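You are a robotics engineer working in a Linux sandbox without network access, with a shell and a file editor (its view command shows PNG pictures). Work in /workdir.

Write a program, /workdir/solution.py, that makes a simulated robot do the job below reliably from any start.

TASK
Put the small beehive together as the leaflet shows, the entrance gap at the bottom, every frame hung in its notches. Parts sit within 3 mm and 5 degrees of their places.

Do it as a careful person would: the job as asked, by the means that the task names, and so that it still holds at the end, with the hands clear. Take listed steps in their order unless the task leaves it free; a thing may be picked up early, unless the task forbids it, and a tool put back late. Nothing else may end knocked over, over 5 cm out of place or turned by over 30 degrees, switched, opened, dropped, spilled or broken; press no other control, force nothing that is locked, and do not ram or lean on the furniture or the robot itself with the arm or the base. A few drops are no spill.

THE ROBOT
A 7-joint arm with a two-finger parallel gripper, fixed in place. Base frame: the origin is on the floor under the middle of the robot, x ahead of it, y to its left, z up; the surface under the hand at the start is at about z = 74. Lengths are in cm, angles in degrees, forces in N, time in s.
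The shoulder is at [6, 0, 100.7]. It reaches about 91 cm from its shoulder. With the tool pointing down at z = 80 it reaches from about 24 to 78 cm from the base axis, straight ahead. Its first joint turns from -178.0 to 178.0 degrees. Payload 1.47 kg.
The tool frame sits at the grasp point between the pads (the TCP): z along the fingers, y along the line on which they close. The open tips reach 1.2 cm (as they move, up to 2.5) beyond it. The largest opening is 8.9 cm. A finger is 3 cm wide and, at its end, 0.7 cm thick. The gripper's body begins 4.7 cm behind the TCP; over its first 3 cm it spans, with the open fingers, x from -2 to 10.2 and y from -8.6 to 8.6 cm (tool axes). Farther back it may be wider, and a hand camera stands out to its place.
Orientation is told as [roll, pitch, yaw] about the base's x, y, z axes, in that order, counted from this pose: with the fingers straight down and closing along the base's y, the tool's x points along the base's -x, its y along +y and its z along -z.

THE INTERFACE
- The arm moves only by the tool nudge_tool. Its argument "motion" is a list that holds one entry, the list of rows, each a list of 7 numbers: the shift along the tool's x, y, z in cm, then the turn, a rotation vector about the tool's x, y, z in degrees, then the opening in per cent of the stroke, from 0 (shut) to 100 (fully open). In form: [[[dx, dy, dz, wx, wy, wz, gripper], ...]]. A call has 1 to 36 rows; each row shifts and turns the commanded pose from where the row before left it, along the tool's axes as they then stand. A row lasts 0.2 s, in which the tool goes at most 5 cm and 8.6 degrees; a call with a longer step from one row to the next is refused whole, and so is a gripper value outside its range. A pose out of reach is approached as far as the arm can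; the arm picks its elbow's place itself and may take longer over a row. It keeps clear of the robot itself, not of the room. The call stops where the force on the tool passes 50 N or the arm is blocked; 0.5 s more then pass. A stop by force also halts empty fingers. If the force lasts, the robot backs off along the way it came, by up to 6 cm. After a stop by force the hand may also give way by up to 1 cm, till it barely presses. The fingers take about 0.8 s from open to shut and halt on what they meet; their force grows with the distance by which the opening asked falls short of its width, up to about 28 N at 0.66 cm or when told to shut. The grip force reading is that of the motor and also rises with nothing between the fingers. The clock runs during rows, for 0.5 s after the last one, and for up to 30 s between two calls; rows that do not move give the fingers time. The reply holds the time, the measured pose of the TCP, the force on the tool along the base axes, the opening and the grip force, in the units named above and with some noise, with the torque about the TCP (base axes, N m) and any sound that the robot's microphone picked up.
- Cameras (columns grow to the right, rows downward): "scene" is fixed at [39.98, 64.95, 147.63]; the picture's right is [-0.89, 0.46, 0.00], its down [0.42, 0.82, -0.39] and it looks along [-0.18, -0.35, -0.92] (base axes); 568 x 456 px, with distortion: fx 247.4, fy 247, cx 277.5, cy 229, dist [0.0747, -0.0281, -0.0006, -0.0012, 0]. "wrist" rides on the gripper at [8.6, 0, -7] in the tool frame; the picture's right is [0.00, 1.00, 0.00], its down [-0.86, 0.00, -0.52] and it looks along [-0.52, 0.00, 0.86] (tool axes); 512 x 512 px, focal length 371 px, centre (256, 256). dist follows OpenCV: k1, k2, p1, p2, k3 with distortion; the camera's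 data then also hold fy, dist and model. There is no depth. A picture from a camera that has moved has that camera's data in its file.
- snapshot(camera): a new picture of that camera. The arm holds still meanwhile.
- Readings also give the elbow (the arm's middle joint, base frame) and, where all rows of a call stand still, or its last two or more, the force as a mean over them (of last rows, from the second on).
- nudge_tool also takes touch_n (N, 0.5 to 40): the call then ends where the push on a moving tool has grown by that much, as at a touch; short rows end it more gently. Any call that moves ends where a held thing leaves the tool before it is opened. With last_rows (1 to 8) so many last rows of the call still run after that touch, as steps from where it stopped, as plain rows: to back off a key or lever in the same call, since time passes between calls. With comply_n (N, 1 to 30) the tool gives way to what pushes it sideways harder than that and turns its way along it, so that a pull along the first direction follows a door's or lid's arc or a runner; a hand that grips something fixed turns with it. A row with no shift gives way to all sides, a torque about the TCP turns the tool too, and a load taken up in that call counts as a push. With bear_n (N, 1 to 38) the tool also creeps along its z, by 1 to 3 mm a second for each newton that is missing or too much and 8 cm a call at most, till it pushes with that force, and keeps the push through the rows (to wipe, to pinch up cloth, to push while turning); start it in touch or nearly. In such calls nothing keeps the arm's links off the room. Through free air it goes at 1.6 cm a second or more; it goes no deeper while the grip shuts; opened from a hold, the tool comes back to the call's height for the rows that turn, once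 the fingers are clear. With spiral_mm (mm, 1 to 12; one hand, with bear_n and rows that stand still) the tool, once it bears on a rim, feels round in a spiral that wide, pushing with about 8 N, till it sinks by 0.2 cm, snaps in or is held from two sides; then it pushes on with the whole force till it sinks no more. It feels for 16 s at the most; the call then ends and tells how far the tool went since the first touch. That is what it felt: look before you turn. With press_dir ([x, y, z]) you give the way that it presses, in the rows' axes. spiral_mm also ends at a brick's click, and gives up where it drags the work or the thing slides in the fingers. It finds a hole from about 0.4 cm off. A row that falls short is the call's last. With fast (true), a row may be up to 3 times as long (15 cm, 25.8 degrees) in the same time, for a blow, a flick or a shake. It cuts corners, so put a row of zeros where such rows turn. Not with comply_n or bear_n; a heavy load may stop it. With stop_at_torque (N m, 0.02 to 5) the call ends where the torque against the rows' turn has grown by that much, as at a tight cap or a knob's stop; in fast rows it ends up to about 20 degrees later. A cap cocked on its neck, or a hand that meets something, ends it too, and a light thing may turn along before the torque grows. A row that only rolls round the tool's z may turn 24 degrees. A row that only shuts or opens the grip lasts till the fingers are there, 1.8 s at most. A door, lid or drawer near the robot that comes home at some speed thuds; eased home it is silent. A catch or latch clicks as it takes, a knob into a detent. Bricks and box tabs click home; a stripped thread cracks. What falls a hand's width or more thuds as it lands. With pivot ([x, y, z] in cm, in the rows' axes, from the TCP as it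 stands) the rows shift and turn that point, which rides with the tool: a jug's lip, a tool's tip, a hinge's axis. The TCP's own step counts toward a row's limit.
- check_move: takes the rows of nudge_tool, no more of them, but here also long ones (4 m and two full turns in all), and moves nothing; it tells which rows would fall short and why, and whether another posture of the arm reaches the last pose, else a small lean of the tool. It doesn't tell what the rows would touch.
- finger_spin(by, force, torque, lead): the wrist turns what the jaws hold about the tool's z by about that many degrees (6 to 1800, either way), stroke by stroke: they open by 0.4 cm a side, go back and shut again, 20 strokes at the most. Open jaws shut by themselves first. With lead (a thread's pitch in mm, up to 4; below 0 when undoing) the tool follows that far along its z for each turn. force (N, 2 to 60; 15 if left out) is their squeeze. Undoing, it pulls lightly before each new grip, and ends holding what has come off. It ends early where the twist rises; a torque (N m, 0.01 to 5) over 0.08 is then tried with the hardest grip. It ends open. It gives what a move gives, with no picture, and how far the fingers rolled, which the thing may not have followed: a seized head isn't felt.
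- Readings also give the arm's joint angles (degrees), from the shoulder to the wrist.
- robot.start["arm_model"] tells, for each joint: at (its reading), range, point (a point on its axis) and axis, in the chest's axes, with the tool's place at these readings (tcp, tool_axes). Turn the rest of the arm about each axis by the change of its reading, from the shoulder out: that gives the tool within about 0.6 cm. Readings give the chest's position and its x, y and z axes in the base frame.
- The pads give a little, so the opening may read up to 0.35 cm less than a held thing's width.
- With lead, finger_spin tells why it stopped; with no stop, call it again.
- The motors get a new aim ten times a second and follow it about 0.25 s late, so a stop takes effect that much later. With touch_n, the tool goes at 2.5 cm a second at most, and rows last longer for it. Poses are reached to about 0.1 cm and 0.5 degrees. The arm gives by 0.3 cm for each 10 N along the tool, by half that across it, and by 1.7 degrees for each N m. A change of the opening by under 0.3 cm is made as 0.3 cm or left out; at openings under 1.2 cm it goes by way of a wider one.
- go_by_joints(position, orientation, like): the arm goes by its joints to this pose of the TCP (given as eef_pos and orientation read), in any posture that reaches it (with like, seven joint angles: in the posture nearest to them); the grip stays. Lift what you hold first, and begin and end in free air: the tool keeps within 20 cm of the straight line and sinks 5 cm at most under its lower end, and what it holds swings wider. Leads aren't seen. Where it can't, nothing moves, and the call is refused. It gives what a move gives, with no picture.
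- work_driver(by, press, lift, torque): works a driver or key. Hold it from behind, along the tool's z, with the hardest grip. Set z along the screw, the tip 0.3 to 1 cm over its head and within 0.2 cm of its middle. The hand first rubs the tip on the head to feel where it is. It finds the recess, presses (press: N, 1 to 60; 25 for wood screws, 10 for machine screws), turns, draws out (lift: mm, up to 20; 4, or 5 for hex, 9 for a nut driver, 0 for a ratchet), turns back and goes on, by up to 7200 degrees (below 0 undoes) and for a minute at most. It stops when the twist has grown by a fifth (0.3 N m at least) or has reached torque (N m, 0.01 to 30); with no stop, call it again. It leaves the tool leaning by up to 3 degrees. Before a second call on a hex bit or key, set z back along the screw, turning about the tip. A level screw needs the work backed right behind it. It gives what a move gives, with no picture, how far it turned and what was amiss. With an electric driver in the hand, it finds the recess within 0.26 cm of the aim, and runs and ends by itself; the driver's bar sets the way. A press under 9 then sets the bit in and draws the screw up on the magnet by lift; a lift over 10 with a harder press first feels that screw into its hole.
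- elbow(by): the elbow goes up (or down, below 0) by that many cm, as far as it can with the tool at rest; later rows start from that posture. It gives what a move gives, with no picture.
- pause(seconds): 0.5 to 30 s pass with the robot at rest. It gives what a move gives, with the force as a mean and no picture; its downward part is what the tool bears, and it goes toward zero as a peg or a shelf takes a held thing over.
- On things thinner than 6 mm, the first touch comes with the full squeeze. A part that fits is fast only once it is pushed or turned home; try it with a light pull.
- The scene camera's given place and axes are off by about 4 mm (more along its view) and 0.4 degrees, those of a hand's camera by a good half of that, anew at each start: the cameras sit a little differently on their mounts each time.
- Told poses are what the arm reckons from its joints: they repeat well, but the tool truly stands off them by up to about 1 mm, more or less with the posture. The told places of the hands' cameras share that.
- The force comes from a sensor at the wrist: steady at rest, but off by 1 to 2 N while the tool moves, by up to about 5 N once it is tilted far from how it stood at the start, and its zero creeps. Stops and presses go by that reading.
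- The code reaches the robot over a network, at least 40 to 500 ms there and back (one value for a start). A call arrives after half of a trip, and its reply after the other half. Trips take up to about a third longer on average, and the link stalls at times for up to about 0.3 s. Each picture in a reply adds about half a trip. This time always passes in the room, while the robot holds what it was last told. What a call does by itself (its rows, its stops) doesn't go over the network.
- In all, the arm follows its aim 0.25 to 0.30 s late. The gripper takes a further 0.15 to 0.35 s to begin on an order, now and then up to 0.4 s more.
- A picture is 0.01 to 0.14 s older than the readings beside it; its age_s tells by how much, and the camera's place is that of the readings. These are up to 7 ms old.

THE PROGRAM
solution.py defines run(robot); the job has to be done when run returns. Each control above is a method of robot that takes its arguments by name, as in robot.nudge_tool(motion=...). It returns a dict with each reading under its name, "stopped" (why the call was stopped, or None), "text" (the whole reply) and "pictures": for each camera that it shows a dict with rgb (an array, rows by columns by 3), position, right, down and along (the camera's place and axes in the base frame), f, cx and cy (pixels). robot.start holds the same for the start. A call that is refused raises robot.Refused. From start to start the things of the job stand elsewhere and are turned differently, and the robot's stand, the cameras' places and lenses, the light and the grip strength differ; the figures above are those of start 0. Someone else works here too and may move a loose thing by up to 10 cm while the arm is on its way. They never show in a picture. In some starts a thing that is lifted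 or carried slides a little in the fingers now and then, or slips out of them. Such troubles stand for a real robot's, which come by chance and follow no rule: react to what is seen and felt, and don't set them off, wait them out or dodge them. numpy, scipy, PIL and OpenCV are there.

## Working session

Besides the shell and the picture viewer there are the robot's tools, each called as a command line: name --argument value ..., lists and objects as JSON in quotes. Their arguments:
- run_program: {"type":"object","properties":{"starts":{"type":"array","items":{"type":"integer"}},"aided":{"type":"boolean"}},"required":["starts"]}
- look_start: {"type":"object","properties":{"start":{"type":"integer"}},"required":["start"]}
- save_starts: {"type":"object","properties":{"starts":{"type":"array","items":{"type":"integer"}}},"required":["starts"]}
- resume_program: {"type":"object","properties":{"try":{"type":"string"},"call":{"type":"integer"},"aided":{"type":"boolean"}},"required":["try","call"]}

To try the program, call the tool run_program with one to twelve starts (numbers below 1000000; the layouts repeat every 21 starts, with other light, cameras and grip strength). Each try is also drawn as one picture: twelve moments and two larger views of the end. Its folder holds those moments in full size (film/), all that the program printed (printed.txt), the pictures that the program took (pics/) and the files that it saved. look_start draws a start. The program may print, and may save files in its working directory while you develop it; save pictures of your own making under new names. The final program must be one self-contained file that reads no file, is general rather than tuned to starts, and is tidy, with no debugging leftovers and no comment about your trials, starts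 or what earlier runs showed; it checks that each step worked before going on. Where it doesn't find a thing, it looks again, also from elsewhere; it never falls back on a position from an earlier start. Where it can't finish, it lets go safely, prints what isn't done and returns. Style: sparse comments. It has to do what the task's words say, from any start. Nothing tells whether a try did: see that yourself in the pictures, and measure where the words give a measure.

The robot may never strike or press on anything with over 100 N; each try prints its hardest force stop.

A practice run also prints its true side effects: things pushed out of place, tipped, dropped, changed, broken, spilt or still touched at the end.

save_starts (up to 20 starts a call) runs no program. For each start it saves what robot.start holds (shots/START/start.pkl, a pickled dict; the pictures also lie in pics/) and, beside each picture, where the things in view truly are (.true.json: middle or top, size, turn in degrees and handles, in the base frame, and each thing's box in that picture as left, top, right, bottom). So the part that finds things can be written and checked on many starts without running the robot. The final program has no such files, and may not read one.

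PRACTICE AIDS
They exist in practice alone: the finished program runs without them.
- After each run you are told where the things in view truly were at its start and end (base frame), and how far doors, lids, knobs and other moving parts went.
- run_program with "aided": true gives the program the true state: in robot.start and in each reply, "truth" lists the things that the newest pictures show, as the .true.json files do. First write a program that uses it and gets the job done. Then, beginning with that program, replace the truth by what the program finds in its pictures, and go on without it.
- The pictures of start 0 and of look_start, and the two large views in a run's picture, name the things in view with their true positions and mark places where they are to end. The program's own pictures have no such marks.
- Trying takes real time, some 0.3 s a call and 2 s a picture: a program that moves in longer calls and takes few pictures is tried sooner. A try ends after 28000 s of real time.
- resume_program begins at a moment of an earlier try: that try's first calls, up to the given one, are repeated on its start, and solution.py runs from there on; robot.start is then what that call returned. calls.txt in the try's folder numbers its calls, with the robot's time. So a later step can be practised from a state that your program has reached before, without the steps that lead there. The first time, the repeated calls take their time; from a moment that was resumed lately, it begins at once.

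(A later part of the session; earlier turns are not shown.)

```bash
cd /workdir; cat src/40_find.py src/50_arm.py
```

```text
# ---------------------------------------------------------------- finding things

CELL = 0.4


@dataclass(eq=False)
class Thing:
    kind: str
    T: np.ndarray
    placed: bool = False

    @property
    def shape(self):
        return SHAPES[self.kind]


def bodies(things):
    return [(thing.shape, thing.T) for thing in things]


def plane_map(views, grid, z, paint):
    """What the views agree on in the level plane at z: likeness to the paint, and edges."""
    total, count = np.zeros(grid.shape[:2] + (3,), np.float32), np.full(grid.shape[:2], 0.3, np.float32)
    points = np.dstack([grid, np.full(grid.shape[:2], z)])
    for view in views:
        p = apply(inv(view.camera), points)
        pixels = view.pixels(p)
        seen = view.inside(pixels) & (p[..., 2] > 5)
        if not seen.any():
            continue
        box = np.s_[tuple(slice(k.min(), k.max() + 1) for k in np.nonzero(seen))]
        pixels = pixels[box]
        seen = seen[box] & (sample(view.clear, pixels / 8) > 0.99)
        image = sample(view.soft, pixels)
        edges = oriented_edges(image, 0.6 * (image.mean(2) + 40))
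        total[box] += seen[..., None] * np.dstack([likeness(view, pixels)[paint], edges])
        count[box] += seen
    return total / count[..., None]


@functools.cache
def templates(kind, tilt, height, paint):
    """The shape's faces at that height as seen from above, for every few degrees of yaw."""
    shape, rest = SHAPES[kind], pose(rot=turn(tilt))
    size = int(norm(np.maximum(-shape.low, shape.high)[:2] if kind != 'leaflet' else [21]) / CELL) + 4
    axis = np.arange(-3 * size - 1, 3 * size + 2) * CELL / 3
    rays = np.dstack([*np.meshgrid(axis, -axis), np.full((len(axis),) * 2, 1e4)]) / 1e4
    depth, _, paints = cast(pose(1e4 * UP, turn([180, 0, 0])), rays.reshape(-1, 3), [(shape, rest)])
    z, paints = (1e4 - depth).reshape(len(axis), -1), paints.reshape(len(axis), -1)
    face = (np.abs(z - height) < (0.6 if kind == 'leaflet' else 0.2)) & (paints != NONE)
    own = (np.abs(z - height) < 1) & (paints == paint)
    round_it = cv2.dilate(own.astype(np.uint8), np.ones((13, 13))).astype(bool) & (paints != paint)
    layers = np.dstack([own / own.sum() - round_it / round_it.sum(), face]).astype(np.float32)
    result = []
    for yaw in range(0, {'bung': 1, 'floor': 360, 'leaflet': 360}.get(kind, 180), 4):
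        spun = cv2.warpAffine(layers, cv2.getRotationMatrix2D((3 * size + 1,) * 2, -yaw, 1), layers.shape[:2])
        small = cv2.resize(spun, (2 * size + 1,) * 2, interpolation=cv2.INTER_AREA)
        edges = oriented_edges(small[..., 1].copy(), 2.0)
        result.append((yaw, np.dstack([9 * small[..., 0], edges / norm(edges).sum()]).astype(np.float32)))
    return size, result


def candidates(views, area, kind, tilt, lift, height, paint, most):
    """Likely poses of such a thing in the area, resting tilted so with its origin lift over the table."""
    size, turned = templates(kind, tilt, height, paint)
    axes = (np.arange(low - size * CELL, high + size * CELL, CELL) for low, high in zip(*area))
    grid = np.dstack(np.meshgrid(*axes))
    features = plane_map(views, grid, TABLE + lift + height, paint)
    scores = np.array([cv2.matchTemplate(features, template, cv2.TM_CCORR) for _, template in turned])
    best = scores.max(0)
    peaks = np.argwhere(best == cv2.dilate(best, np.ones((7, 7))))
    peaks = sorted(peaks, key=lambda k: -best[tuple(k)])[:most]
    return [(best[i, j], flat(*grid[i + size, j + size], TABLE + lift, turned[scores[:, i, j].argmax()][0])
             @ pose(rot=turn(tilt))) for i, j in peaks]


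LEVEL = (0, 0, 0)
# How each kind may rest: tilt, lift, and the height and paint of its most telling faces.
RESTS = {
    'leaflet': [((60, 0, 0), 0.5, 0.6, WHITE)],
    'brood box': [(LEVEL, 0, 11.2, BLUE)],
    'honey box': [(LEVEL, 0, 8.5, YELLOW)],
    'floor': [(LEVEL, 0, 4.0, GREEN)],
    'roof': [(LEVEL, 0, 4.2, WHITE)],
    'deep frame': [(LEVEL, 0.6, 9.2, WOOD), (LEVEL, 0, 9.2, WOOD)],
    'shallow frame': [(LEVEL, 0.6, 5.7, WOOD), (LEVEL, 0, 5.7, WOOD)],
    'crown board': [(LEVEL, 0, 1.1, WOOD)],
    'excluder': [(LEVEL, 0, 1.1, WOOD)],
    'entrance block': [(LEVEL, 0, 2.7, RED)],
    'bung': [(LEVEL, 0, 1.9, WOOD)],
}


def footprint(thing):
    corners = apply(thing.T, list(itertools.product(*zip(thing.shape.low, thing.shape.high))))
    return cv2.convexHull(corners[:, :2].astype(np.float32))


def overlap(a, b):
    first, second = footprint(a), footprint(b)
    return cv2.intersectConvexConvex(first, second)[0] / min(cv2.contourArea(first), cv2.contourArea(second))


def detect(views, area, kinds, known, rests=RESTS):
    """Finds as many things of these kinds (a list, with repeats) as it can, apart from the known ones."""
    rated, solid = [], [thing for thing in known if thing.kind != 'rack']
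    for kind in dict.fromkeys(kinds):
        for rest in rests[kind]:
            for score, T in candidates(views, area, kind, *rest, kinds.count(kind) + (7 if 'frame' in kind else 2)):
                if score < 0.55 or any(overlap(Thing(kind, T), other) > 0.2 for other in solid):
                    continue
                found = fit(views, SHAPES[kind], T, bodies(solid), RESTING)
                colour = colour_match(views, SHAPES[kind], found.T, bodies(solid))
                if found.support > 0.35 and colour > 0.45:
                    rated.append((score ** 2 * found.support * colour, Thing(kind, found.T)))
    wanted, things = list(kinds), []
    for merit, thing in sorted(rated, key=lambda pair: -pair[0]):
        if thing.kind in wanted and merit > 0.2 and all(overlap(thing, other) < 0.2 for other in things):
            wanted.remove(thing.kind)
            things.append(thing)
            LOG('detect', thing.kind, round(merit, 2), thing.T[:3, 3].round(2), round(yaw_of(thing.T), 1))
    return things


# ---------------------------------------------------------------- the arm

DOWN = np.diag([-1.0, 1.0, -1.0])
SHOULDER = np.array([6.0, 0.0, 100.7])
UPPER_ARM, FOREARM, WRIST_OFFSET, HAND_LENGTH = 29.77, 35.12, 7.6, 24.7
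STROKE = 8.89


def azimuth(p):
    return np.degrees(np.arctan2(p[1] - SHOULDER[1], p[0] - SHOULDER[0]))


def radius(p):
    return norm(p[:2] - SHOULDER[:2])


def from_polar(q):
    """The tool's pose for (azimuth, radius, z, spin, tilt, tilt); spin is its yaw counted from the azimuth."""
    p = np.r_[SHOULDER[:2], q[2]] + turn(UP * q[0])[:, 0] * q[1]
    return pose(p, turn(UP * (q[0] + q[3])) @ turn([q[4], q[5], 0]) @ DOWN)


def to_polar(T):
    p, rot = T[:3, 3], T[:3, :3] @ DOWN
    axis = np.cross(UP, rot[:, 2])
    tilt = axis / max(norm(axis), 1e-9) * tilt_of(rot)
    level = turn(-tilt) @ rot
    return np.r_[azimuth(p), radius(p), p[2], (yaw_of(level) - azimuth(p)) % 360, (tilt @ level)[:2]]


def pointing(target, distance, spin, outward=0.0):
    """The tool pointing at the target from that far, its fingers leaning away from the shoulder."""
    rot = turn(UP * azimuth(target)) @ turn([0, -outward, 0]) @ turn(UP * spin) @ DOWN
    return pose(target - distance * rot[:, 2], rot)


def lifted(T, by):
    return pose(UP * by) @ T


def wrist_centre(T):
    axis = T[:3, 2]
    flange = T[:3, 3] - HAND_LENGTH * axis - SHOULDER
    across = flange - axis * (flange @ axis)
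    return flange - WRIST_OFFSET * across / norm(across)


def spare_reach(T):
    distance = norm(wrist_centre(T))
    return min(UPPER_ARM + FOREARM - 0.6 - distance, distance - 20, radius(T[:3, 3]) - 18)


def spare_spin(T):
    sideways = np.degrees(np.arcsin(T[:3, 2] @ turn(UP * azimuth(T[:3, 3]))[:, 1]))
    return 160 - abs(to_polar(T)[3] - 180) - 1.5 * abs(sideways)


def corner_angle(a, b, opposite):
    return np.degrees(np.arccos(np.clip((a * a + b * b - opposite ** 2) / (2 * a * b), -1, 1)))


def plain_posture(T):
    """Roughly the joint angles for this pose with the elbow straight up."""
    w, q = wrist_centre(T), to_polar(T)
    second = np.degrees(np.arctan2(norm(w[:2]), w[2])) - corner_angle(UPPER_ARM, norm(w), FOREARM) - 10.2
    fourth = 202.9 - corner_angle(UPPER_ARM, FOREARM, norm(w))
    outward = np.degrees(np.arcsin(T[:3, 2] @ turn(UP * q[0])[:, 0]))
    return [float(a) for a in (azimuth(w + SHOULDER), second, 0, fourth, 0, 180 - second - fourth - outward, 180 - q[3])]


def split(start, end, step, angle):
    """Poses on the straight way from start to end, at most so far apart."""
    shift, vector = end[:3, 3] - start[:3, 3], twist_of(inv(start) @ end)[3:]
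    count = int(max(norm(shift) / step, norm(vector) / angle)) + 1
    return [pose(start[:3, 3] + shift * t, start[:3, :3] @ turn(vector * t)) for t in np.arange(1, count + 1) / count]


def arc(start, end):
    """Poses on the way round the shoulder between two polar poses, a row apart."""
    change = np.abs(end - start)
    length = norm([np.radians(change[0]) * max(start[1], end[1]), change[1], change[2]])
    angle = norm([abs(end[0] + end[3] - start[0] - start[3]), change[4], change[5]])
    count = int(max(length / 4.5, angle / 7.5)) + 1
    return [from_polar(q) for q in np.linspace(start, end, count + 1)[1:]]


class Trouble(Exception):
    pass


class Arm:
    """Keeps the commanded pose (aim) beside the measured one (tool)."""

    def __init__(self, robot):
        self.robot = robot
        self.read(robot.start)
        self.aim, self.opening, self.mount = self.tool, STROKE, np.eye(4)

    def read(self, reply):
        self.tool = pose(reply['eef_pos'], Rotation.from_euler('xyz', reply['orientation'], True).as_matrix() @ DOWN)
        self.width, self.joints, self.stopped = reply['width'], reply['joint angles'], reply['stopped']
        self.force, self.torque = np.array(reply['ft_force']), np.array(reply['torque'])

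    def send(self, steps, **options):
        rows = [[*map(float, step), 100 * self.opening / STROKE] for step in steps]
        try:
            self.read(self.robot.nudge_tool(motion=[rows], **options))
        except self.robot.Refused as refusal:
            raise Trouble(f'a move was refused ({refusal})') from refusal

    def follow(self, poses, **options):
        """Goes through the poses, one a row; False if it stopped on the way."""
        poses = split(self.aim, poses[0], 4.9, 8.4) + poses[1:]
        while poses:
            path, poses = [self.aim] + poses[:36], poses[36:]
            self.send([twist_of(inv(a) @ b) for a, b in zip(path, path[1:])], **options)
            self.aim = path[-1]
            if self.stopped:
                way = [T for a, b in zip(path, path[1:]) for T in split(a, b, 0.05, 0.5)]
                self.aim = min(way, key=lambda T: norm(T[:3, 3] - self.tool[:3, 3]))
            miss = twist_of(inv(self.aim) @ self.tool)
            if norm(miss[:3]) > 0.16 or norm(miss[3:]) > 0.8:
                self.aim = self.tool
            if self.stopped or norm(miss[:3]) > 1.5:
                return False
            poses = poses and split(self.aim, poses[0], 4.9, 8.4) + poses[1:]
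        return True

    def move(self, T, step=3.0, angle=6.0, **options):
        return self.follow(split(self.aim, T, step, angle), **options)

    def rise(self, by, **options):
        return self.move(lifted(self.aim, by), **options)

    def feel_round(self):
        """Bears down on a rim and feels for the way in."""
        self.send(np.zeros((2, 6)), bear_n=9, spiral_mm=4, press_dir=(-self.tool[2, :3]).tolist())
        self.aim = self.tool

    def straighten(self):
        """Brings a drifted elbow back up, with the tool at its place."""
        if abs(self.joints[2]) > 12:
            angles = Rotation.from_matrix(self.aim[:3, :3] @ DOWN).as_euler('xyz', True)
            try:
                self.read(self.robot.go_by_joints(position=self.aim[:3, 3].tolist(), orientation=angles.tolist(),
                                                  like=plain_posture(self.aim)))
            except self.robot.Refused:
                pass

    def fingers(self, opening):
        self.opening = opening
        self.follow([self.aim])

    def rest(self):
        self.read(self.robot.pause(seconds=0.5))

    def view(self):
        self.rest()
        return View(self.robot.snapshot(camera='wrist')['pictures']['wrist'], self.tool, self.width, self.mount)
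```

```bash
cd /workdir; cat src/60_plan.py
```

```text
# ---------------------------------------------------------------- room for the hand, and grips

def skin(boxes, spacing):
    """Points all over the faces of these boxes."""
    points = []
    for box in boxes:
        axes = [np.linspace(a, b, int((b - a) / spacing) + 2) for a, b in zip(box[0:6:2], box[1:6:2])]
        grid = np.stack(np.meshgrid(*axes, indexing='ij'), -1)
        inner = np.zeros(grid.shape[:3], bool)
        inner[1:-1, 1:-1, 1:-1] = True
        points.append(grid[~inner])
    return np.vstack(points)


@functools.cache
def hand_points(opening):
    """Points on the finger ends, and on the rest of the hand."""
    wide = opening / 2 + 4.2
    body = [(-2, 2, -wide, wide, -7.7, -4.7), (-3.8, 3.8, -6, 6, -20, -7.7), (2, 10.4, -1.8, 1.8, -12, -5.5),
            (-7, -3.8, -2, 2, -16, -9), (-5, 5, -5, 5, -32, -20)]
    return skin(finger_boxes(opening)[:4], 0.5), skin(body + finger_boxes(opening)[4:], 1.5)


def distance(points, things, most=5.0, table=True):
    """The least distance from the points to the things, below 0 where they sink in."""
    least = most
    for thing in things:
        shape, p = thing.shape, apply(inv(thing.T), points)
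        p = p[((p > shape.low - least) & (p < shape.high + least)).all(1), None]
        if len(p):
            gap = np.maximum(shape.lo - p, p - shape.hi)
            least = min(least, (norm(np.maximum(gap, 0)) + np.minimum(gap.max(2), 0)).min())
    return min(least, points[:, 2].min() - TABLE) if table else least


def forearm_points(T):
    w = wrist_centre(T)
    ahead = turn(UP * azimuth(w + SHOULDER))
    elbow = UPPER_ARM * ahead @ turn([0, plain_posture(T)[1] + 10.2, 0]) @ UP
    return SHOULDER + np.linspace(w, elbow, 12)


def body_room(T, opening, things):
    return min(distance(apply(T, hand_points(opening)[1]), things), distance(forearm_points(T), things, 12) - 7)


@dataclass
class Bar:
    """A part of a thing to pinch: the middle of its top, its direction, and how the fingers may take it.

    With drop, they may let go that far over the thing's seat.
    """
    top: tuple
    yaw: float
    thickness: float
    depth: float
    gap: float
    shifts: tuple = (0,)
    leans: tuple = (0,)
    cost: float = 0.0
    drop: float = 0.25


def top_bar(top):
    return [Bar((0, 0, top), 90, 1.6, 1.35, 0.45, (0, 1.5, 3), (0, 10, 20), drop=1.0),
            Bar((0, 0, top), 90, 1.6, 0.5, 0.7, (0, 1.5, 3), (0, 10, 20), cost=8.0)]


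def walls(top, long_side, thickness, depth, leans):
    return ([Bar((0, y, top), 0, thickness, depth, 1.8, (0, 2.5, 5), leans) for y in (-long_side, long_side)]
            + [Bar((x, 0, top), 90, 1.2, depth, 1.8, (0, 2, 4), leans, cost=1.0) for x in (-8.6, 8.6)])


PARTING = 0.7
BARS = {
    'entrance block': [Bar((0, 0, 2.7), 0, 1.2, 2.0, 1.6, (0, 2, 4), (0, 15, 30))],
    'brood box': walls(11.2, 6.8, 1.4, 3.4, (0, 15)),
    'honey box': walls(8.5, 6.8, 1.4, 3.4, (0, 15)),
    'deep frame': top_bar(9.2),
    'shallow frame': top_bar(5.7),
    'excluder': walls(1.1, 6.9, 1.2, 0.78, (0,)),
    'crown board': walls(1.1, 6.9, 1.2, 0.68, (0,)),
    'bung': [Bar((0, 0, 2.0), yaw, 3.3, 1.3, 1.4, leans=(0, 15, 30, 40)) for yaw in range(0, 180, 30)],
    'roof': [Bar((0, 0, 6.0), 0, 1.6, 1.55, 1.8, (0, 1.5, 3), (0, 15, 30, 45))],
}


@dataclass
class Grip:
    """The tool's pose in the thing's frame, and the opening with which it comes."""
    bar: Bar
    tool: np.ndarray
    opening: float
    cost: float

    @property
    def firm(self):
        return tilt_of(self.tool @ pose(rot=DOWN)) < 25 and self.bar.cost < 5


def signed(values):
    return sorted({sign * value for value in values for sign in (-1, 1)})


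@functools.cache
def grips(kind):
    result = []
    for bar in BARS[kind]:
        for flip, shift, lean in itertools.product((0, 180), signed(bar.shifts), signed(bar.leans)):
            dip = min(1.3 * abs(np.sin(np.radians(lean))), max(bar.depth - 0.5, 0.4))
            tips = flat(*bar.top, bar.yaw + flip) @ pose((shift, 0, dip - bar.depth), turn([0, lean, 0]) @ DOWN)
            cost = bar.cost + 1.5 * abs(shift) + abs(lean) / 8
            result.append(Grip(bar, tips @ pose((0, 0, -tip_reach(bar.thickness))), bar.thickness + bar.gap, cost))
    return sorted(result, key=lambda grip: grip.cost)


@functools.cache
def thing_points(kind):
    shape = SHAPES[kind]
    return skin([np.column_stack([shape.low, shape.high]).ravel()], 1.5)


def awkwardness(T, opening, lift, things):
    """What it costs to have the tool at T and straight above it; infinite where that can't be done."""
    reach, spin = min(spare_reach(T), spare_reach(lifted(T, lift))), spare_spin(T)
    if reach < 0 or spin < 0:
        return np.inf
    tips, body = distance(apply(T, hand_points(opening)[0]), things), body_room(T, opening, things)
    if tips < 0.03 or body < 0.4:
        return np.inf
    return (2 * ramp(reach, 2.5, 0) + 2 * ramp(spin, 25, 0) + ramp(spin, 160, 0)
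            + ramp(tips, 0.4, 0) + 8 * ramp(body, 2.5, 0.4))


def choose_grip(thing, goals, lift, things, most=np.inf):
    """The cost of the best grip with the best of the goals (a dict), that grip and that goal's key."""
    others, best = [other for other in things if other is not thing], (most, None, None)
    for grip in grips(thing.kind):
        if grip.cost > best[0]:
            break
        at_start = grip.cost + awkwardness(thing.T @ grip.tool, grip.opening, lift, others)
        for key, goal in goals.items():
            if at_start < best[0]:
                parting = lifted(goal @ grip.tool, grip.bar.drop)
                cost = at_start + awkwardness(parting, grip.bar.thickness + PARTING, lift, others)
                best = min(best, (cost, grip, key), key=lambda option: option[0])
    return best


def choose_hook(thing, things):
    """The cost of the best way to drag the thing nearer by its handle, the shut fingers behind that, and the pull."""
    bar, others = BARS[thing.kind][0], [other for other in things if other is not thing]
    handle = max((thing.T @ flat(*bar.top, yaw) for yaw in (0, 180)), key=lambda T: radius(apply(T, (0, 1, 0))))
    near_end = min((-1, 1), key=lambda x: radius(apply(handle, (x, 0, 0))))
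    gaps = [distance(apply(thing.T, thing_points(thing.kind)) - length * handle[:3, 1], others, table=False)
            for length in range(12)]
    length = len(list(itertools.takewhile(lambda gap: gap > min(2, gaps[0] - 0.3), gaps))) - 1
    best = (np.inf, None, None)
    for shift, lean in itertools.product((1.5, 2.5, 3.2), (15, 30, 45, 55)):
        tool = pointing(handle[:3, 3], 0, 180, lean)
        tips = apply(inv(handle) @ tool, hand_points(0)[0])
        tips[:, 2] -= (sink := tips[:, 2].min() + bar.depth - 0.1)
        x, y, _ = min(tips[tips[:, 2] < 0.1], key=lambda point: point[1])
        tool[:3, 3] = apply(handle, (near_end * shift - x, bar.thickness / 2 + 0.7 - y, -sink))
        pull = -length * handle[:3, 1]
        cost = shift + lean / 15 + sum(awkwardness(T, 0, 3, others) for T in (tool, pose(pull) @ tool))
        if length > 1 and cost < best[0]:
            best = (cost, Grip(bar, inv(thing.T) @ tool, 0.0, cost), pull)
    return best


def free_spots(thing, table, things):
    """Poses for the thing within the table's outline and clear of the things, the nearest first."""
    points = thing_points(thing.kind)[::3]
    places = itertools.product(*(np.arange(low, high, 3.0) for low, high in zip(table.min(0), table.max(0))))
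    places = [place for place in places if cv2.pointPolygonTest(table, place, True) > 4]
    for place in sorted(places, key=lambda place: norm(place - thing.T[:2, 3])):
        for yaw in (0, 30, -30, 90):
            spot = Thing(thing.kind, flat(*place, TABLE, yaw_of(thing.T) + yaw))
            if (all(overlap(spot, other) == 0 for other in things)
                    and distance(apply(spot.T, points), things, table=False) > 2.5):
                yield spot


def fallen(thing, things):
    """Where the thing comes to rest if it falls straight down."""
    T = levelled(thing.T, max(thing.T[2, 3], TABLE))
    while distance(apply(lifted(T, -0.1), thing.shape.points), things) > -0.06:
        T = lifted(T, -0.1)
    return T


def within_reach(q, z):
    """The polar pose q at height z, drawn in as far as the arm needs."""
    q = np.r_[q[:2], z, q[3:]]
    while spare_reach(from_polar(q)) < 0.3 and q[1] > 40:
        q[1] -= 0.5
    return q


def route(start, end, room):
    """The lowest way up, round and down between two polar poses that leaves room, else the roomiest."""
    ends = [(from_polar(q)[:3, 3], room(from_polar(q))) for q in (start, end)]
    best = (-np.inf, None)
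    for z in np.arange(max(start[2], end[2]), 128, 3.0).tolist() or [max(start[2], end[2])]:
        stops = [start, within_reach(start, z), within_reach(end, z), end]
        legs = [arc(a, b) for a, b in zip(stops, stops[1:])]
        way = [T for leg in legs for T in leg]
        checked = [T for a, b in zip(way, way[1:]) for T in split(a, b, 2.5, 8)]
        slack = min(room(T) - min(4, *(gap - 0.3 + 0.3 * norm(T[:3, 3] - p) for p, gap in ends)) for T in checked)
        best = max(best, (slack, legs), key=lambda option: option[0])
        if slack >= 0:
            break
    return best[1]
```

```bash
cd /workdir; sed -n 1,330p src/70_job.py
```

```text
# ---------------------------------------------------------------- the job

@dataclass(frozen=True)
class Step:
    """A part, the parts it is lined up with, its place in the hive, how far it sinks into its fit and in all."""
    kind: str
    supports: tuple
    seat: tuple
    fit: float
    lift: float


SLOTS = (-6, -3, 0, 3, 6)
STEPS = [
    Step('entrance block', ('floor',), (0, -6.38, 1.2), 2.8, 4.0),
    Step('brood box', ('floor',), (0, 0, 2.8), 1.2, 4.0),
    *(Step('deep frame', ('brood box',), (x, 0, 4.6), 0.9, 10.5) for x in SLOTS),
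    Step('excluder', ('brood box',), (0, 0, 14.0), 0.0, 3.0),
    Step('honey box', ('excluder', 'brood box'), (0, 0, 13.1), 2.0, 4.0),
    *(Step('shallow frame', ('honey box',), (x, 0, 15.7), 0.9, 7.0) for x in SLOTS),
    Step('crown board', ('honey box',), (0, 0, 21.6), 0.0, 3.0),
    Step('bung', ('crown board',), (0, 0, 21.6), 0.4, 3.0),
    Step('roof', ('crown board', 'honey box'), (0, 0, 20.7), 2.0, 4.5),
]
LARGE = ['leaflet', 'floor', 'brood box', 'honey box', 'roof', 'crown board', 'excluder']
SMALL = [step.kind for step in STEPS if step.kind not in LARGE]
FRAMES = ('deep frame', 'shallow frame')
SLIM = (*FRAMES, 'entrance block')
TRAYS = ('excluder', 'crown board')
LIDS = (*TRAYS, 'roof')
WORKSPACE = ((-5, -80), (100, 85))
FREE = (1, 1, 0.3, 2, 2, 5)
ASKEW = (1, 1, 1, 5, 5, 5)
SEATED = (1, 1, 0.05, 0.1, 0.1, 5)
JUST_GRIPPED = (0.15, 0.1, 0.03, 0.3, 0.1, 0.5)
AS_GRIPPED = (0.05, 0.03, 0.02, 0.5, 0.08, 0.1)
SLID = (0.08, 0.03, 0.3, 1.0, 2.0, 0.2)
NUDGES = ((0, 0), (0, 0), (0, 0.15), (0, -0.15), (0.15, 0), (-0.15, 0))


def moves_about(centre, *ranges):
    """All moves that combine these shifts and turns along the axes of the pose centre."""
    twists = np.array(list(itertools.product(*ranges)), float)
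    moves = np.tile(np.eye(4), (len(twists), 1, 1))
    moves[:, :3, :3], moves[:, :3, 3] = turn(twists[:, 3:]), twists[:, :3]
    return centre @ moves @ inv(centre)


def span(most, step):
    return np.arange(-round(most / step), round(most / step) + 1) * step


def best_of(expected, *rivals):
    rival = max(rivals, key=lambda found: found.merit)
    return rival if rival.merit > expected.merit + 0.2 else expected


def top_of(thing):
    return apply(thing.T, UP * thing.shape.high[2])


class Builder:
    def __init__(self, robot):
        self.arm, self.things = Arm(robot), []
        self.table = self.held = self.grip = self.bar = self.taken_at = None

    def others(self, *things):
        return [other for other in self.things if other not in things]

    def the(self, kind):
        return next(thing for thing in self.things if thing.kind == kind)

    def goal(self, step, yaw=0):
        floor = self.the('floor').T
        poses = [thing.T for thing in self.things if thing.placed and thing.kind in step.supports] or [floor]
        heading = yaw_of(floor)
        heading += np.mean([wrap(yaw_of(T) - heading, 180) for T in poses])
        return flat(*np.mean(poses, 0)[:2, 3], TABLE, heading) @ flat(*step.seat, yaw)

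    def goals(self, step):
        return {yaw: self.goal(step, yaw) for yaw in (range(0, 360, 30) if step.kind == 'bung' else (0, 180))}

    def loose(self, kind):
        return [thing for thing in self.things if thing.kind == kind and not thing.placed]

    def steps_left(self):
        steps = list(STEPS)
        for thing in self.things:
            if thing.placed and thing.kind != 'floor':
                steps.remove(next(step for step in steps if step.kind == thing.kind))
        return steps

    def off_goal(self, thing, step):
        """The yaw of the goal that the thing is nearest to, and the twist by which it stands off that."""
        misses = {yaw: twist_of(inv(goal) @ thing.T) for yaw, goal in self.goals(step).items()}
        return min(misses.items(), key=lambda pair: abs(pair[1][5]))

    def sits_right(self, thing, step):
        miss = self.off_goal(thing, step)[1]
        shift, angle = (0.18, 0.8) if thing.kind in TRAYS else (0.28, 1.5)
        return norm(miss[:2]) < shift and abs(miss[2]) < 0.25 and norm(miss[3:]) < angle + 0.5 and abs(miss[5]) < angle

    def scene_at(self, step):
        """The things that will stand about when this step comes, apart from those of its kind."""
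        earlier = STEPS[:STEPS.index(step)]
        gone = [other.kind for other in (*earlier, step)]
        return ([thing for thing in self.things if thing.kind not in gone]
                + [Thing(other.kind, self.goal(other), True) for other in earlier])

    # moving

    def room(self, T):
        others, opening = self.others(self.held), round(max(self.arm.width, self.arm.opening), 1)
        points = hand_points(opening)[0][::3]
        if self.held:
            points = np.vstack([points, apply(inv(self.grip), thing_points(self.held.kind))])
        return min(body_room(T, opening, others), distance(apply(T, points), others))

    def travel(self, T):
        arm = self.arm
        start = to_polar(arm.aim)
        start[3] = 180 - arm.joints[6] + wrap(start[3] - 180 + arm.joints[6])
        up, across, down = route(start, to_polar(T), self.room)
        if arm.follow(up + across) and self.room(arm.aim) > 3:
            arm.straighten()
        if arm.stopped or not arm.follow(down):
            raise Trouble(f'the way was cut short ({arm.stopped})')

    def hover(self, T, height):
        self.travel(from_polar(within_reach(to_polar(T), T[2, 3] + height)))

    # looking

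    def view(self):
        view = self.arm.view()
        if self.held:
            if not self.holds():
                raise Trouble(f'the {self.held.kind} slipped out')
            self.measure_grip(view)
        return view

    def views_of(self, point, distance, spins):
        views = []
        for spin in spins:
            poses = (pointing(point, distance + more, spin, lean) for more in (0, 5, 10) for lean in (0, 15, 30, 45))
            T = next((T for T in poses if spare_reach(T) > 0.5 and spare_spin(T) > 0 and self.room(T) > 3), None)
            if T is not None:
                self.travel(T)
                views.append(self.view())
        return views

    def sweep_table(self, shift=0):
        arm, views = self.arm, []
        arm.opening = STROKE
        arm.move(from_polar(within_reach(to_polar(arm.aim), max(arm.aim[2, 3], 114))))
        angles = np.arange(-66, 103, 14) + shift
        for number, angle in enumerate(angles if azimuth(arm.aim[:3, 3]) < 18 else angles[::-1]):
            distance, lean = ((61, 40), (48, 30))[(number + bool(shift)) % 2]
            self.travel(from_polar([angle, distance, 120, 180, 0, lean]))
            views.append(self.view())
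        return views

    def survey(self):
        views = self.sweep_table()
        self.things = detect(views, WORKSPACE, LARGE, [])
        self.calibrate(views)
        self.take_note(detect(views, WORKSPACE, self.missing(), self.things))
        if self.missing():
            self.take_note(detect(views + self.sweep_table(7), WORKSPACE, self.missing(), self.things))
        if 'floor' in self.missing():
            raise Trouble('the floor was not found')
        self.the('floor').placed = True
        self.table = cv2.convexHull(np.vstack([footprint(thing) for thing in self.others(*self.loose('leaflet'))]))[:, 0]
        self.calibrate(views + self.views_of(self.the('floor').T[:3, 3], 20, (60, 180, 300)))

    def missing(self):
        kinds = LARGE + SMALL
        for thing in self.others():
            if thing.kind in kinds:
                kinds.remove(thing.kind)
        return kinds

    def take_note(self, things):
        self.things += things
        for thing in things:
            if 'frame' in thing.kind and thing.T[2, 3] > TABLE + 0.3:
                self.things.append(Thing('rack', flat(*thing.T[:2, 3], TABLE, yaw_of(thing.T))))

    def calibrate(self, views):
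        parts = [thing for thing in self.things if thing.kind not in ('leaflet', 'rack')]
        error, poses = mount_error(views, bodies(parts))
        self.arm.mount = self.arm.mount @ error
        for thing, T in zip(parts, poses):
            thing.T = T
        LOG('mount', twist_of(self.arm.mount).round(3).tolist())

    def measure(self, thing, views, spread=SEATED):
        """Updates the thing's pose from these views; False if they don't show it about there, None if it is hidden."""
        others = bodies(self.others(thing))
        found = fit(views, thing.shape, thing.T, others, spread)
        if found.count < 25:
            LOG('measure', thing.kind, 'hidden', found.count)
            return None
        if not found.sound:
            moves = moves_about(thing.T, span(1.2, 0.12), span(1.2, 0.12), [0], [0], [0], span(8, 1))
            starts = (thing.T, sweep(views[-1], thing.shape, thing.T, others, moves))
            found = best_of(found, *(fit(views, thing.shape, start, others, FREE) for start in starts))
        colour = colour_match(views, thing.shape, found.T, others)
        LOG('measure', thing.kind, 'sup %.2f weak %.2f n %d col %.2f' % (found.support, found.weakest, found.count, colour), twist_of(inv(thing.T) @ found.T).round(2).tolist(), found.T[:3, 3].round(2).tolist())
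        if not found.plausible or found.support + colour < 0.85:
            return False
        thing.T = found.T
        return True

    def measure_hive(self, support, views):
        """Updates the pose of this part of the hive, and of all that is joined to it."""
        before = support.T
        seen = self.measure(support, views)
        after, support.T = support.T, before
        move = twist_of(inv(before) @ after)
        if seen is False or (support.kind in TRAYS and (norm(move[:2]) > 0.25 or abs(move[5]) > 1)):
            raise Trouble(f'the {support.kind} is not where it was')
        self.move_hive(before, after)

    def move_hive(self, before, after):
        move = levelled(after, before[2, 3]) @ inv(levelled(before, before[2, 3]))
        for thing in self.things:
            if thing.placed:
                thing.T = move @ thing.T

    def inspect(self):
        """Looks at the hive from three sides. A tray that has shifted on it counts as loose again."""
        stack = sorted((thing for thing in self.things if thing.placed and thing.kind in LARGE), key=lambda thing: thing.T[2, 3])
        top, box = stack[-1], [thing for thing in stack if thing.kind not in TRAYS][-1]
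        self.arm.opening = STROKE
        views = self.views_of(top_of(top), 22, (60, 180, 300))
        try:
            self.measure_hive(box, views)
        except Trouble:
            rests = {top.kind: [(LEVEL, top.T[2, 3] - TABLE, *RESTS[top.kind][0][2:])]}
            found = detect(views, (top.T[:2, 3] - 14, top.T[:2, 3] + 14), [top.kind], [], rests)
            if not found:
                raise
            half_turns = round(yaw_of(inv(top.T) @ found[0].T) / 180) if top.kind != 'floor' else 0
            self.move_hive(top.T, found[0].T @ flat(yaw=180 * half_turns))
            self.measure_hive(box, views)
        if top is not box:
            seen = self.measure(top, views)
            top.placed = seen is None or (seen and self.sits_right(top, next(s for s in STEPS if s.kind == top.kind)))
            LOG('inspect', top.kind, top.placed)

    def fit_held(self, view, spread, *ranges):
        """Fits the held thing, from the best of these shifts and turns about the middle of the pads."""
        shape, others, T = self.held.shape, bodies(self.others(self.held)), view.tool @ inv(self.grip)
        lean = np.degrees(np.arctan2(-view.tool[2, 0], -view.tool[2, 2]))
        pads = pose((0, 0, tip_reach(self.bar.thickness) - self.bar.depth / 2), turn([0, lean, 0]))
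        start = sweep(view, shape, T, others, moves_about(view.tool @ pads, *ranges)) if ranges else T
        found = fit([view], shape, start, others, spread, self.grip @ pads)
        LOG('   fit_held', spread, bool(ranges), found.count, '%.2f/%.2f' % (found.support, found.weakest), twist_of(inv(view.tool @ pads) @ found.T @ self.grip @ pads).round(2).tolist())
        return found

    def measure_grip(self, view):
        """Updates how the held thing sits in the fingers, which let it slide and pivot between their pads."""
        found = first = self.fit_held(view, AS_GRIPPED)
        if not found.sound:
            slides = (span(0.12, 0.04), [0], 0.45 + span(0.7, 0.05), [0], span(8, 0.4), [0])
            found = best_of(found, self.fit_held(view, SLID), self.fit_held(view, SLID, *slides))
        LOG('grip', self.held.kind, found.count, '%.2f/%.2f' % (found.support, found.weakest), twist_of(inv(view.tool @ pose((0, 0, 1.9))) @ found.T @ self.grip @ pose((0, 0, 1.9))).round(2).tolist(), '' if found is first else 'SLID')
        if found.support > 0.3:
            self.grip = inv(found.T) @ view.tool
        self.held.T = view.tool @ inv(self.grip)

    def confirm_grip(self):
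        """Checks a new grip. A slim thing lies midway between the pads, which shows how the camera sits on the hand."""
        view, thing = self.arm.view(), self.held
        found = self.fit_held(view, JUST_GRIPPED, span(0.24, 0.04), span(0.18, 0.02), [0], [0], [0], span(0.5, 0.25))
        LOG('confirm', thing.kind, found.count, '%.2f/%.2f' % (found.support, found.weakest), twist_of(inv(view.tool) @ found.T @ self.grip).round(2).tolist())
        if found.count < 25:
            return
        if not found.plausible:
            raise Trouble(f'the {thing.kind} is not in the fingers as planned')
        offset = np.eye(4)
        if found.sound and thing.kind in SLIM:
            offset = step_of(twist_of(inv(view.tool) @ found.T @ self.grip) * [0, 0.7, 0, 0, 0, 0.7])
            eye = inv(view.tool) @ view.camera
            self.arm.mount = self.arm.mount @ inv(eye) @ inv(offset) @ eye
        self.grip = inv(found.T) @ view.tool @ offset

    def search(self, thing):
        """Looks round the place where a loose thing was for it and its like."""
        centre = thing.T[:2, 3]
        self.arm.opening = STROKE
        views = self.views_of(np.r_[centre, TABLE + 3], 28, (120, 180, 240))
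        self.things = self.others(*(other for other in self.loose(thing.kind) if norm(other.T[:2, 3] - centre) < 8))
        self.take_note(detect(views, (centre - 18, centre + 18), self.missing(), self.things))

    def search_table(self, shift=0):
        self.take_note(detect(self.sweep_table(shift), WORKSPACE, self.missing(), self.things))

    # handling

    def holds(self):
        return self.held is not None and self.arm.width > self.bar.thickness - 0.5

    def settle(self, T, point):
        """Steers the measured tool onto T, going by this point of the tool's frame."""
        arm, tried = self.arm, []
        arm.follow(split(arm.aim, T, 2, 4) + [T])
        for number in range(4):
            twist = twist_of(inv(arm.tool) @ T)[3:]
            miss = apply(T, point) - apply(arm.tool, point)
            tried.append((max(norm(miss[:2]) / 0.075, norm(twist) / 0.5), number, arm.aim))
            if tried[-1][0] < 1 or number == 3:
                break
            spun = pose(point) @ pose(rot=turn(twist * (np.abs(twist) > 0.28) * 0.7)) @ pose(-point)
            arm.follow([pose(0.6 * miss) @ arm.aim @ spun] * 2)
        if min(tried)[0] < tried[-1][0] - 0.2:
            arm.follow([min(tried)[2]] * 2)
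        LOG('   settle', [float(round(t[0], 1)) for t in tried], (apply(T, point) - apply(arm.tool, point)).round(2).tolist(), twist_of(inv(arm.tool) @ T)[3:].round(1).tolist())

    def approach(self, thing, choose):
        """Hovers over the thing for the grip that choose() gives; returns that, and what else was chosen."""
        for _ in range(4):
            cost, grip, choice = choose()
            if grip is None:
                raise Trouble(f'there is no room to take the {thing.kind}')
            LOG('plan', thing.kind, round(cost, 1), grip.bar.depth, twist_of(grip.tool @ pose(rot=DOWN)).round(1).tolist())
            planned, self.arm.opening = thing.T, grip.opening
            self.hover(thing.T @ grip.tool, 11)
            if not self.measure(thing, [self.view()], FREE if tilt_of(thing.T) > 0.7 else SEATED):
```

```bash
cd /workdir; sed -n 330,600p src/70_job.py; cat src/90_run.py; cat dev/rec.py dev/slip.py dev/c.py dev/b.py; cat sm.sh sl.sh lg.sh
```

```text
            if not self.measure(thing, [self.view()], FREE if tilt_of(thing.T) > 0.7 else SEATED):
                self.search(thing)
                break
            move = twist_of(inv(planned) @ thing.T)
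            if norm(move[:3]) < 0.8 and norm(move[3:]) < 3:
                return grip, choice
        raise Trouble(f'the {thing.kind} is not where it was')

    def reach_down(self, thing, grip):
        arm, T = self.arm, thing.T @ grip.tool
        above = lifted(T, grip.bar.depth + 0.6)
        if not arm.move(lifted(above, 1), touch_n=8):
            raise Trouble(f'something is in the way to the {thing.kind}')
        self.settle(above, np.zeros(3))
        arm.rise(T[2, 3] - arm.tool[2, 3], step=0.2, touch_n=4)
        LOG('   down', round(arm.tool[2, 3] - T[2, 3], 2), arm.stopped)
        if arm.tool[2, 3] > T[2, 3] + 0.25:
            raise Trouble(f'the fingers did not get down beside the {thing.kind}')

    def take(self, thing, goals, lift):
        """Picks the thing up with a grip that suits one of the goals (a dict); returns that goal's key."""
        arm = self.arm
        grip, choice = self.approach(thing, lambda: choose_grip(thing, goals, lift, self.things))
        self.reach_down(thing, grip)
        arm.fingers(0)
        if not -0.5 < arm.width - grip.bar.thickness < 0.3:
            arm.fingers(grip.opening)
            raise Trouble(f'the fingers missed the {thing.kind}')
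        self.held, self.bar, self.taken_at = thing, grip.bar, (arm.aim, thing.T)
        self.grip = grip.tool @ step_of(twist_of(inv(thing.T @ grip.tool) @ arm.tool) * [1, 0, 1, 0, 1, 0])
        self.confirm_grip()
        if not arm.rise(lift, step=1.0) or not self.holds():
            raise Trouble(f'the {thing.kind} did not come up')
        return choice

    def release(self):
        arm = self.arm
        if self.held.kind in TRAYS:
            arm.rise(0.15)
        self.held.T, self.held = arm.tool @ inv(self.grip), None
        arm.fingers(self.bar.thickness + PARTING)
        arm.rise(self.bar.depth + 0.6, step=0.6)

    def line_up(self, step, views):
        if step.kind not in LIDS:
            self.measure_hive(self.the(step.supports[0]), views)

    def bring(self, step, yaw):
        """Carries the held thing to just over its fit; returns a view of the hive from on the way."""
        arm = self.arm
        self.hover(self.goal(step, yaw) @ self.grip, step.lift + 2.5)
        view = self.view()
        self.line_up(step, [view])
        arm.move(lifted(self.goal(step, yaw), step.lift) @ self.grip, step=1.5, angle=4)
        if not arm.move(lifted(self.goal(step, yaw), step.fit + 0.7) @ self.grip, step=0.5, touch_n=5):
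            raise Trouble(f'the {self.held.kind} caught on its way down')
        return view

    def lower(self, goal):
        """Lowers the held thing till it bears; tells whether it is as good as home."""
        arm, thing = self.arm, self.held
        arm.rise(goal[2, 3] - 0.9 - (arm.tool @ inv(self.grip))[2, 3], step=0.12, touch_n=9)
        self.view()
        miss = twist_of(inv(goal) @ thing.T)
        LOG('touch', miss.round(2).tolist(), arm.force.tolist(), arm.torque.tolist())
        return miss[2] < self.bar.drop + (-0.05 if thing.kind == 'bung' else 0.05) and norm(miss[3:5]) < 2.5

    def seat(self, step, yaw, views):
        arm, thing = self.arm, self.held
        mating = UP * (thing.shape.high[2] - 0.7 if thing.kind in FRAMES else 0)
        for nudge in NUDGES:
            self.line_up(step, views + [self.view()])
            goal, views, hanging = self.goal(step, yaw), [], self.grip
            self.settle(lifted(goal @ flat(*nudge), step.fit + 0.5) @ self.grip, apply(inv(self.grip), mating))
            home = self.lower(goal)
            if not home and thing.kind not in FRAMES + TRAYS:
                arm.feel_round()
                home = self.lower(goal)
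            if home:
                return self.release()
            arm.rise(goal[2, 3] + step.fit + 0.7 - thing.T[2, 3], step=0.4)
            self.grip = hanging
        raise Trouble(f'the {thing.kind} does not go down')

    def tap(self, z):
        """Presses down with shut fingers and tells how far over z they met something."""
        arm = self.arm
        arm.fingers(0)
        tips = hand_points(0)[0]
        arm.rise(z - 0.7 - apply(arm.aim, tips)[:, 2].min(), step=0.15, touch_n=6)
        height = apply(arm.tool, tips)[:, 2].min() - z
        arm.rise(2, step=1.0)
        LOG('tap', round(height, 2), '' if abs(height) < 0.22 else 'BAD')
        return height

    def check(self, step, thing, yaw):
        """Makes sure that the thing is at its place: small ones by touch, the rest by sight."""
        arm, thing.T = self.arm, self.goal(step, yaw)
        if thing.kind == 'bung':
            arm.move(pointing(top_of(thing), 4.5, to_polar(arm.aim)[3]))
        if thing.kind in (*FRAMES, 'bung'):
            height = self.tap(top_of(thing)[2])
            if abs(height) < 0.22:
                return
            thing.T = lifted(thing.T, max(height, 0))
            self.measure(thing, self.views_of(top_of(thing), 10, (100, 180, 260)), ASKEW)
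        else:
            self.back_off(9)
            views = [self.view()]
            if step.kind in SMALL:
                self.line_up(step, views)
            thing.T = self.goal(step, yaw)
            good = self.measure(thing, views) and self.sits_right(thing, step)
            LOG('check', thing.kind, self.off_goal(thing, step)[1].round(2).tolist(), 'ok' if good else 'BAD')
            if good:
                thing.T = levelled(thing.T, TABLE + step.seat[2])
                return
        raise Trouble(f'the {thing.kind} is not at its place')

    def back_off(self, height):
        self.arm.opening = max(self.arm.opening, 4.0)
        self.arm.move(from_polar(within_reach(to_polar(self.arm.aim), self.arm.aim[2, 3] + height)))

    def put_down(self, tool, T):
        """Sets the held thing down at T, with the tool at this pose."""
        arm, thing = self.arm, self.held
        if norm(arm.aim[:3, 3] - tool[:3, 3]) > 0.5:
            self.hover(tool, 4.5)
            if arm.move(lifted(tool, 1.5), step=0.5, touch_n=5):
                arm.move(lifted(tool, -0.4), step=0.15, touch_n=5)
        self.release()
        thing.T = T

    def move_aside(self, thing, step):
        """Moves the thing to a spot where it can be gripped well for this step; False if there is none."""
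        later, goals = self.scene_at(step), self.goals(step)
        spots = itertools.islice(free_spots(thing, self.table, self.others(thing) + later), 400)
        spots = (spot.T for spot in spots if choose_grip(spot, goals, step.lift, later, 3.0)[1])
        spots = dict(enumerate(itertools.islice(spots, 8)))
        LOG('aside', thing.kind, len(spots))
        if not choose_grip(thing, spots, 4.5, self.things)[1]:
            return False
        spot = spots[self.take(thing, spots, 4.5)]
        self.view()
        self.put_down(spot @ self.grip, spot)
        return True

    def drag_nearer(self, thing):
        """Pulls the thing by its handle; False if that would not bring it nearer."""
        arm, centre = self.arm, thing.T[:3, 3]
        _, hook, pull = choose_hook(thing, self.things)
        if hook is None or radius(centre + pull) > radius(centre) - 3:
            return False
        hook, pull = self.approach(thing, lambda: choose_hook(thing, self.things))
        self.reach_down(thing, hook)
        start = arm.tool[:3, 3]
        arm.move(pose(pull) @ arm.aim, step=0.5, touch_n=10)
        way = arm.tool[:3, 3] - start
        arm.move(pose(3 * UP - pull / norm(pull)) @ arm.aim, step=1.0)
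        way *= max(0, 1 - 0.7 / norm(way))
        lever = start + tip_reach(0) * arm.tool[:3, 2] - thing.T[:3, 3]
        thing.T = pose(way * [1, 1, 0]) @ thing.T @ flat(yaw=0.4 * np.cross(lever, way)[2])
        LOG('drag', way.round(2).tolist(), np.cross(lever, way)[2])
        return True

    def fetch(self, thing, step):
        """Brings a thing that can't be gripped firmly where it lies to a better spot."""
        for _ in range(3):
            grip = choose_grip(thing, self.goals(step), step.lift, self.things)[1]
            if grip and grip.firm:
                break
            if not (thing.kind == 'roof' and self.drag_nearer(thing)) and not self.move_aside(thing, step):
                break

    def make_room(self, step):
        """Moves aside what the hand couldn't get at well once the box of this step is on."""
        for later in {other.kind: other for other in STEPS[-2:STEPS.index(step):-1]}.values():
            scene, goals = self.scene_at(later), self.goals(later)
            for thing in self.loose(later.kind):
                now = choose_grip(thing, goals, later.lift, [other for other in scene if not other.placed])[0]
                if choose_grip(thing, goals, later.lift, scene)[0] > now + 5:
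                    self.move_aside(thing, later)

    def recover(self):
        """Gets the hand empty and clear again."""
        arm = self.arm
        arm.rest()
        if self.holds():
            self.put_down(*self.taken_at)
        elif self.held:
            LOG('DROPPED', self.held.kind, arm.tool[:3, 3].round(1))
            self.held.T = arm.tool @ inv(self.grip)
            self.held.T, self.held = fallen(self.held, self.others(self.held)), None
        arm.rise(4, step=1.0)

    def pick(self, step):
        """The thing to use for this step: one that lies on the hive already, or else the handiest."""
        for shift in (0, 7):
            if not self.loose(step.kind):
                self.search_table(shift)
        if not self.loose(step.kind):
            raise Trouble(f'no {step.kind} was found')
        on_hive = [thing for thing in self.loose(step.kind) if overlap(thing, self.the('floor')) > 0.5]
        return min(on_hive or self.loose(step.kind),
                   key=lambda thing: choose_grip(thing, self.goals(step), step.lift, self.things)[0])

    def fit_in(self, step):
        LOG('=====', step.kind, step.seat)
        if step.kind.endswith('box'):
            self.make_room(step)
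        thing = self.pick(step)
        yaw, miss = self.off_goal(thing, step)
        if norm(miss[:2]) < 1.5 and abs(miss[5]) < 16 and miss[2] < step.fit + 0.7:
            self.take(thing, {yaw: self.goal(step, yaw)}, step.fit + 0.9 - miss[2])
            self.seat(step, yaw, [])
        else:
            self.fetch(thing, step)
            yaw = self.take(thing, self.goals(step), step.lift)
            self.seat(step, yaw, [self.bring(step, yaw)])
        self.check(step, thing, yaw)
        thing.placed = True

    def build(self):
        troubles, troubled, hive_in_doubt = collections.Counter(), False, False
        while steps := self.steps_left():
            try:
                if troubled:
                    self.recover()
                if self.table is None:
                    self.survey()
                if hive_in_doubt:
                    self.inspect()
                elif steps[0].kind in LIDS and not troubled:
                    self.back_off(10)
                    self.measure_hive(self.the(steps[0].supports[0]), [self.view()])
                troubled = hive_in_doubt = False
                self.fit_in(self.steps_left()[0])
            except Trouble as trouble:
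                LOG('TROUBLE', trouble)
                troubles[steps[0]] += 1
                if troubles[steps[0]] > 8:
                    raise
                troubled = True
                hive_in_doubt |= self.table is not None and norm((self.arm.tool - self.the('floor').T)[:2, 3]) < 20

    def let_go(self):
        """Puts back what the hand holds, or else lowers it where it is, and leaves."""
        arm = self.arm
        with contextlib.suppress(Trouble):
            self.recover()
        if self.holds():
            arm.rise(TABLE - (arm.tool @ inv(self.grip))[2, 3], step=0.4, touch_n=5)
            self.release()
        self.back_off(10)


def run(robot):
    builder = Builder(robot)
    try:
        builder.build()
    except Trouble as trouble:
        with contextlib.suppress(Trouble):
            builder.let_go()
        print(f'Stopped: {trouble}. Not put in place:', ', '.join(step.kind for step in builder.steps_left()))
    else:
        print('The hive is put together.')

import pickle as _pk, time as _tm
_log = open('log.txt', 'w')
def LOG(*a): print(*a, file=_log, flush=True)
class _Rec:
    def __init__(s, r): s._r = r; s.start = r.start; s.Refused = r.Refused; s.n = 0; s.last = r.start; s.calls = 0
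    def __getattr__(s, name):
        def f(**k):
            s.calls += 1
            try: rep = getattr(s._r, name)(**k)
            except s.Refused as e:
                LOG('   #%d REFUSED' % s.calls, name, e); raise
            if name == 'snapshot':
                d = dict(rep); d['arm'] = {a: b for a, b in s.last.items() if a not in ('pictures', 'truth')}
                _pk.dump(d, open('V%03d.pkl' % s.n, 'wb')); LOG('   #%d view V%03d' % (s.calls, s.n)); s.n += 1
            elif 'eef_pos' in rep:
                s.last = rep
                extra = [l for l in rep['text'].split('\n') if l.split(':')[0] not in ('time','eef_pos','orientation','ft_force','torque','width','grasp_force','joint angles','elbow','chest position','chest axes',"joints allow a turn about the tool's z of")]
                if name != 'pause' or extra: LOG('   #%d' % s.calls, name[:5], len(k['motion'][0]) if 'motion' in k else '', rep['time'], rep['eef_pos'], rep['orientation'], 'F', rep['ft_force'], rep['torque'], 'w', rep['width'], rep['grasp_force'], 'j', [round(j) for j in rep['joint angles']], extra or '')
            return rep
        return f
_run = run
def run(robot):
    t = _tm.process_time()
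    try: _run(_Rec(robot))
    except Exception:
        import traceback; LOG(traceback.format_exc()); print(traceback.format_exc()[-600:])
    finally: LOG('cpu', round(_tm.process_time() - t))
_fits = []
def _wrap(name):
    f = getattr(Builder, name)
    def g(self, *a, **k):
        thing = self.held if name == 'measure_grip' else a[0]
        v = a[0] if name == 'measure_grip' else a[1][-1]
        before = v.tool @ inv(self.grip) if name == 'measure_grip' else thing.T
        r = f(self, *a, **k)
        _fits.append(dict(n=v.n, what=name, kind=thing.kind, before=before, after=thing.T, mount=self.arm.mount, grip=self.grip, bar=self.bar and (self.bar.thickness, self.bar.depth), others=[(t.kind, t.T) for t in self.others(thing)]))
        _pk.dump(_fits, open('fits.pkl', 'wb'))
        return r
    setattr(Builder, name, g)
_wrap('measure'); _wrap('measure_grip')
_view = Arm.view
def _v(self):
    v = _view(self); v.n = self.robot.n - 1
    return v
Arm.view = _v

_rng = np.random.default_rng(int(__import__('time').time()))
_send = Arm.send
def _send_slip(self, steps, **options):
    left = getattr(self, 'slip_in', None)
    if left is None or self.opening != 0: return _send(self, steps, **options)
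    if left >= len(steps):
        self.slip_in = left - len(steps); return _send(self, steps, **options)
    self.slip_in = None
    steps = list(steps[:left + 6])
    steps += [np.zeros(6)] * (left + 6 - len(steps))
    wide = 100 * (self.width + 0.7) / STROKE
    rows = [[*map(float, s), wide if left <= k < left + 2 else 0] for k, s in enumerate(steps)][:36]
    self.read(self.robot.nudge_tool(motion=[rows], **options))
    self.stopped = 'injected slip'; LOG('INJECTED', left, self.width)
Arm.send = _send_slip
def run(robot):
    b=Builder(robot); b.survey(); b.fit_in(STEPS[0]); b.fit_in(STEPS[1]); drops=[]
    for k in range(10):
        st=STEPS[2+k] if k<5 else Step('shallow frame',('brood box',),(3*(k-7),0,15.7),0.9,7.0)
        try:
            thing=b.pick(st); yaw=b.take(thing,b.goals(st),st.lift)
            b.arm.slip_in=int(_rng.integers(0,13))
            b.bring(st,yaw)
        except Trouble as t: LOG('TROUBLE',t)
        b.arm.slip_in=None
        if b.holds(): b.recover(); continue
        T=b.arm.tool@inv(b.grip); b.held=None; b.things.remove(thing); b.arm.rise(4); b.arm.opening=STROKE
        vs=b.views_of(np.r_[T[:2,3],TABLE+6],30,(45,135,225,315))
        drops.append(dict(kind=thing.kind,T=T,views=[v.n for v in vs],things=[(t.kind,t.T) for t in b.things],mount=b.arm.mount))
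        _pk.dump(drops,open('drops.pkl','wb'))
def run(robot):
    arm=Arm(robot); arm.opening=0
    arm.read(robot.pause(seconds=0.5)); arm.aim=arm.tool
    r=robot.nudge_tool(motion=[[[0,0,0,0,0,0,0]]*2],bear_n=9,spiral_mm=3,press_dir=[0,0,1])
    print(r['text']); arm.read(r); arm.aim=arm.tool
    arm.view()
    arm.fingers(2.1); arm.rise(4,step=0.6); arm.opening=4; arm.rise(9); arm.view()
#!/bin/bash
# sm.sh RUN : anomalies only
for d in /workdir/runs/$1*; do echo "## $(basename $d) views $(ls $d/V*.pkl | wc -l) steps $(grep -c '^=====' $d/log.txt) touches $(grep -c '^touch' $d/log.txt) $(grep cpu $d/log.txt)"
awk '/^=====/{st=$2" "$3" "$4} / view V/{v=$1" "$3} 
/^ +(raise|File|self\.|fit_held|return|try|~|\^)/{next}
/^ +#/&&/left the|thud|heard/{sub(/F \[.*j \[[^]]*\]/,""); print st" "$0; next}
/SLID|BAD|Trouble|TROUBLE|REFUSED|Error|DROPPED|relocat/{print st" ["v"] "$0; next}
/^(grip|confirm)/{for(i=1;i<=NF;i++)if($i~/\//){split($i,a,"/"); if(a[1]<0.65||a[2]<0.5)print st" ["v"] "$0}}
/^measure/&&/sup/{for(i=1;i<NF;i++){if($i=="sup")s=$(i+1); if($i=="weak")w=$(i+1)}; if(s<0.7||w<0.5)print st" ["v"] "$0}' $d/log.txt | cut -c1-${2:-200}; done
#!/bin/bash
# sl.sh RUNDIR from to : log between call numbers, compact
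awk -v a=$2 -v b=$3 '/^ +#[0-9]+ /{n=substr($1,2)+0} n>=a&&n<=b' /workdir/runs/$1/log.txt | grep -v -E "fit_held|pause" | sed -E 's/ j \[[^]]*\]//; s/the force on the tool changed by as much as was asked; the commanded pose now lies/TOUCH/; s/ +#/#/; s/nudge //' | cut -c1-${4:-175}
#!/bin/bash
# lg.sh RUN : short log
d=$(ls -d /workdir/runs/$1* | head -1); grep -v -E '#[0-9]+ (nudge|pause|go_by)' $d/log.txt | sed -E 's/^ +#([0-9]+) view (V[0-9]+)/[\1 \2]/' | awk '/^\[/{printf "%s ",$0; next}{print}'
```

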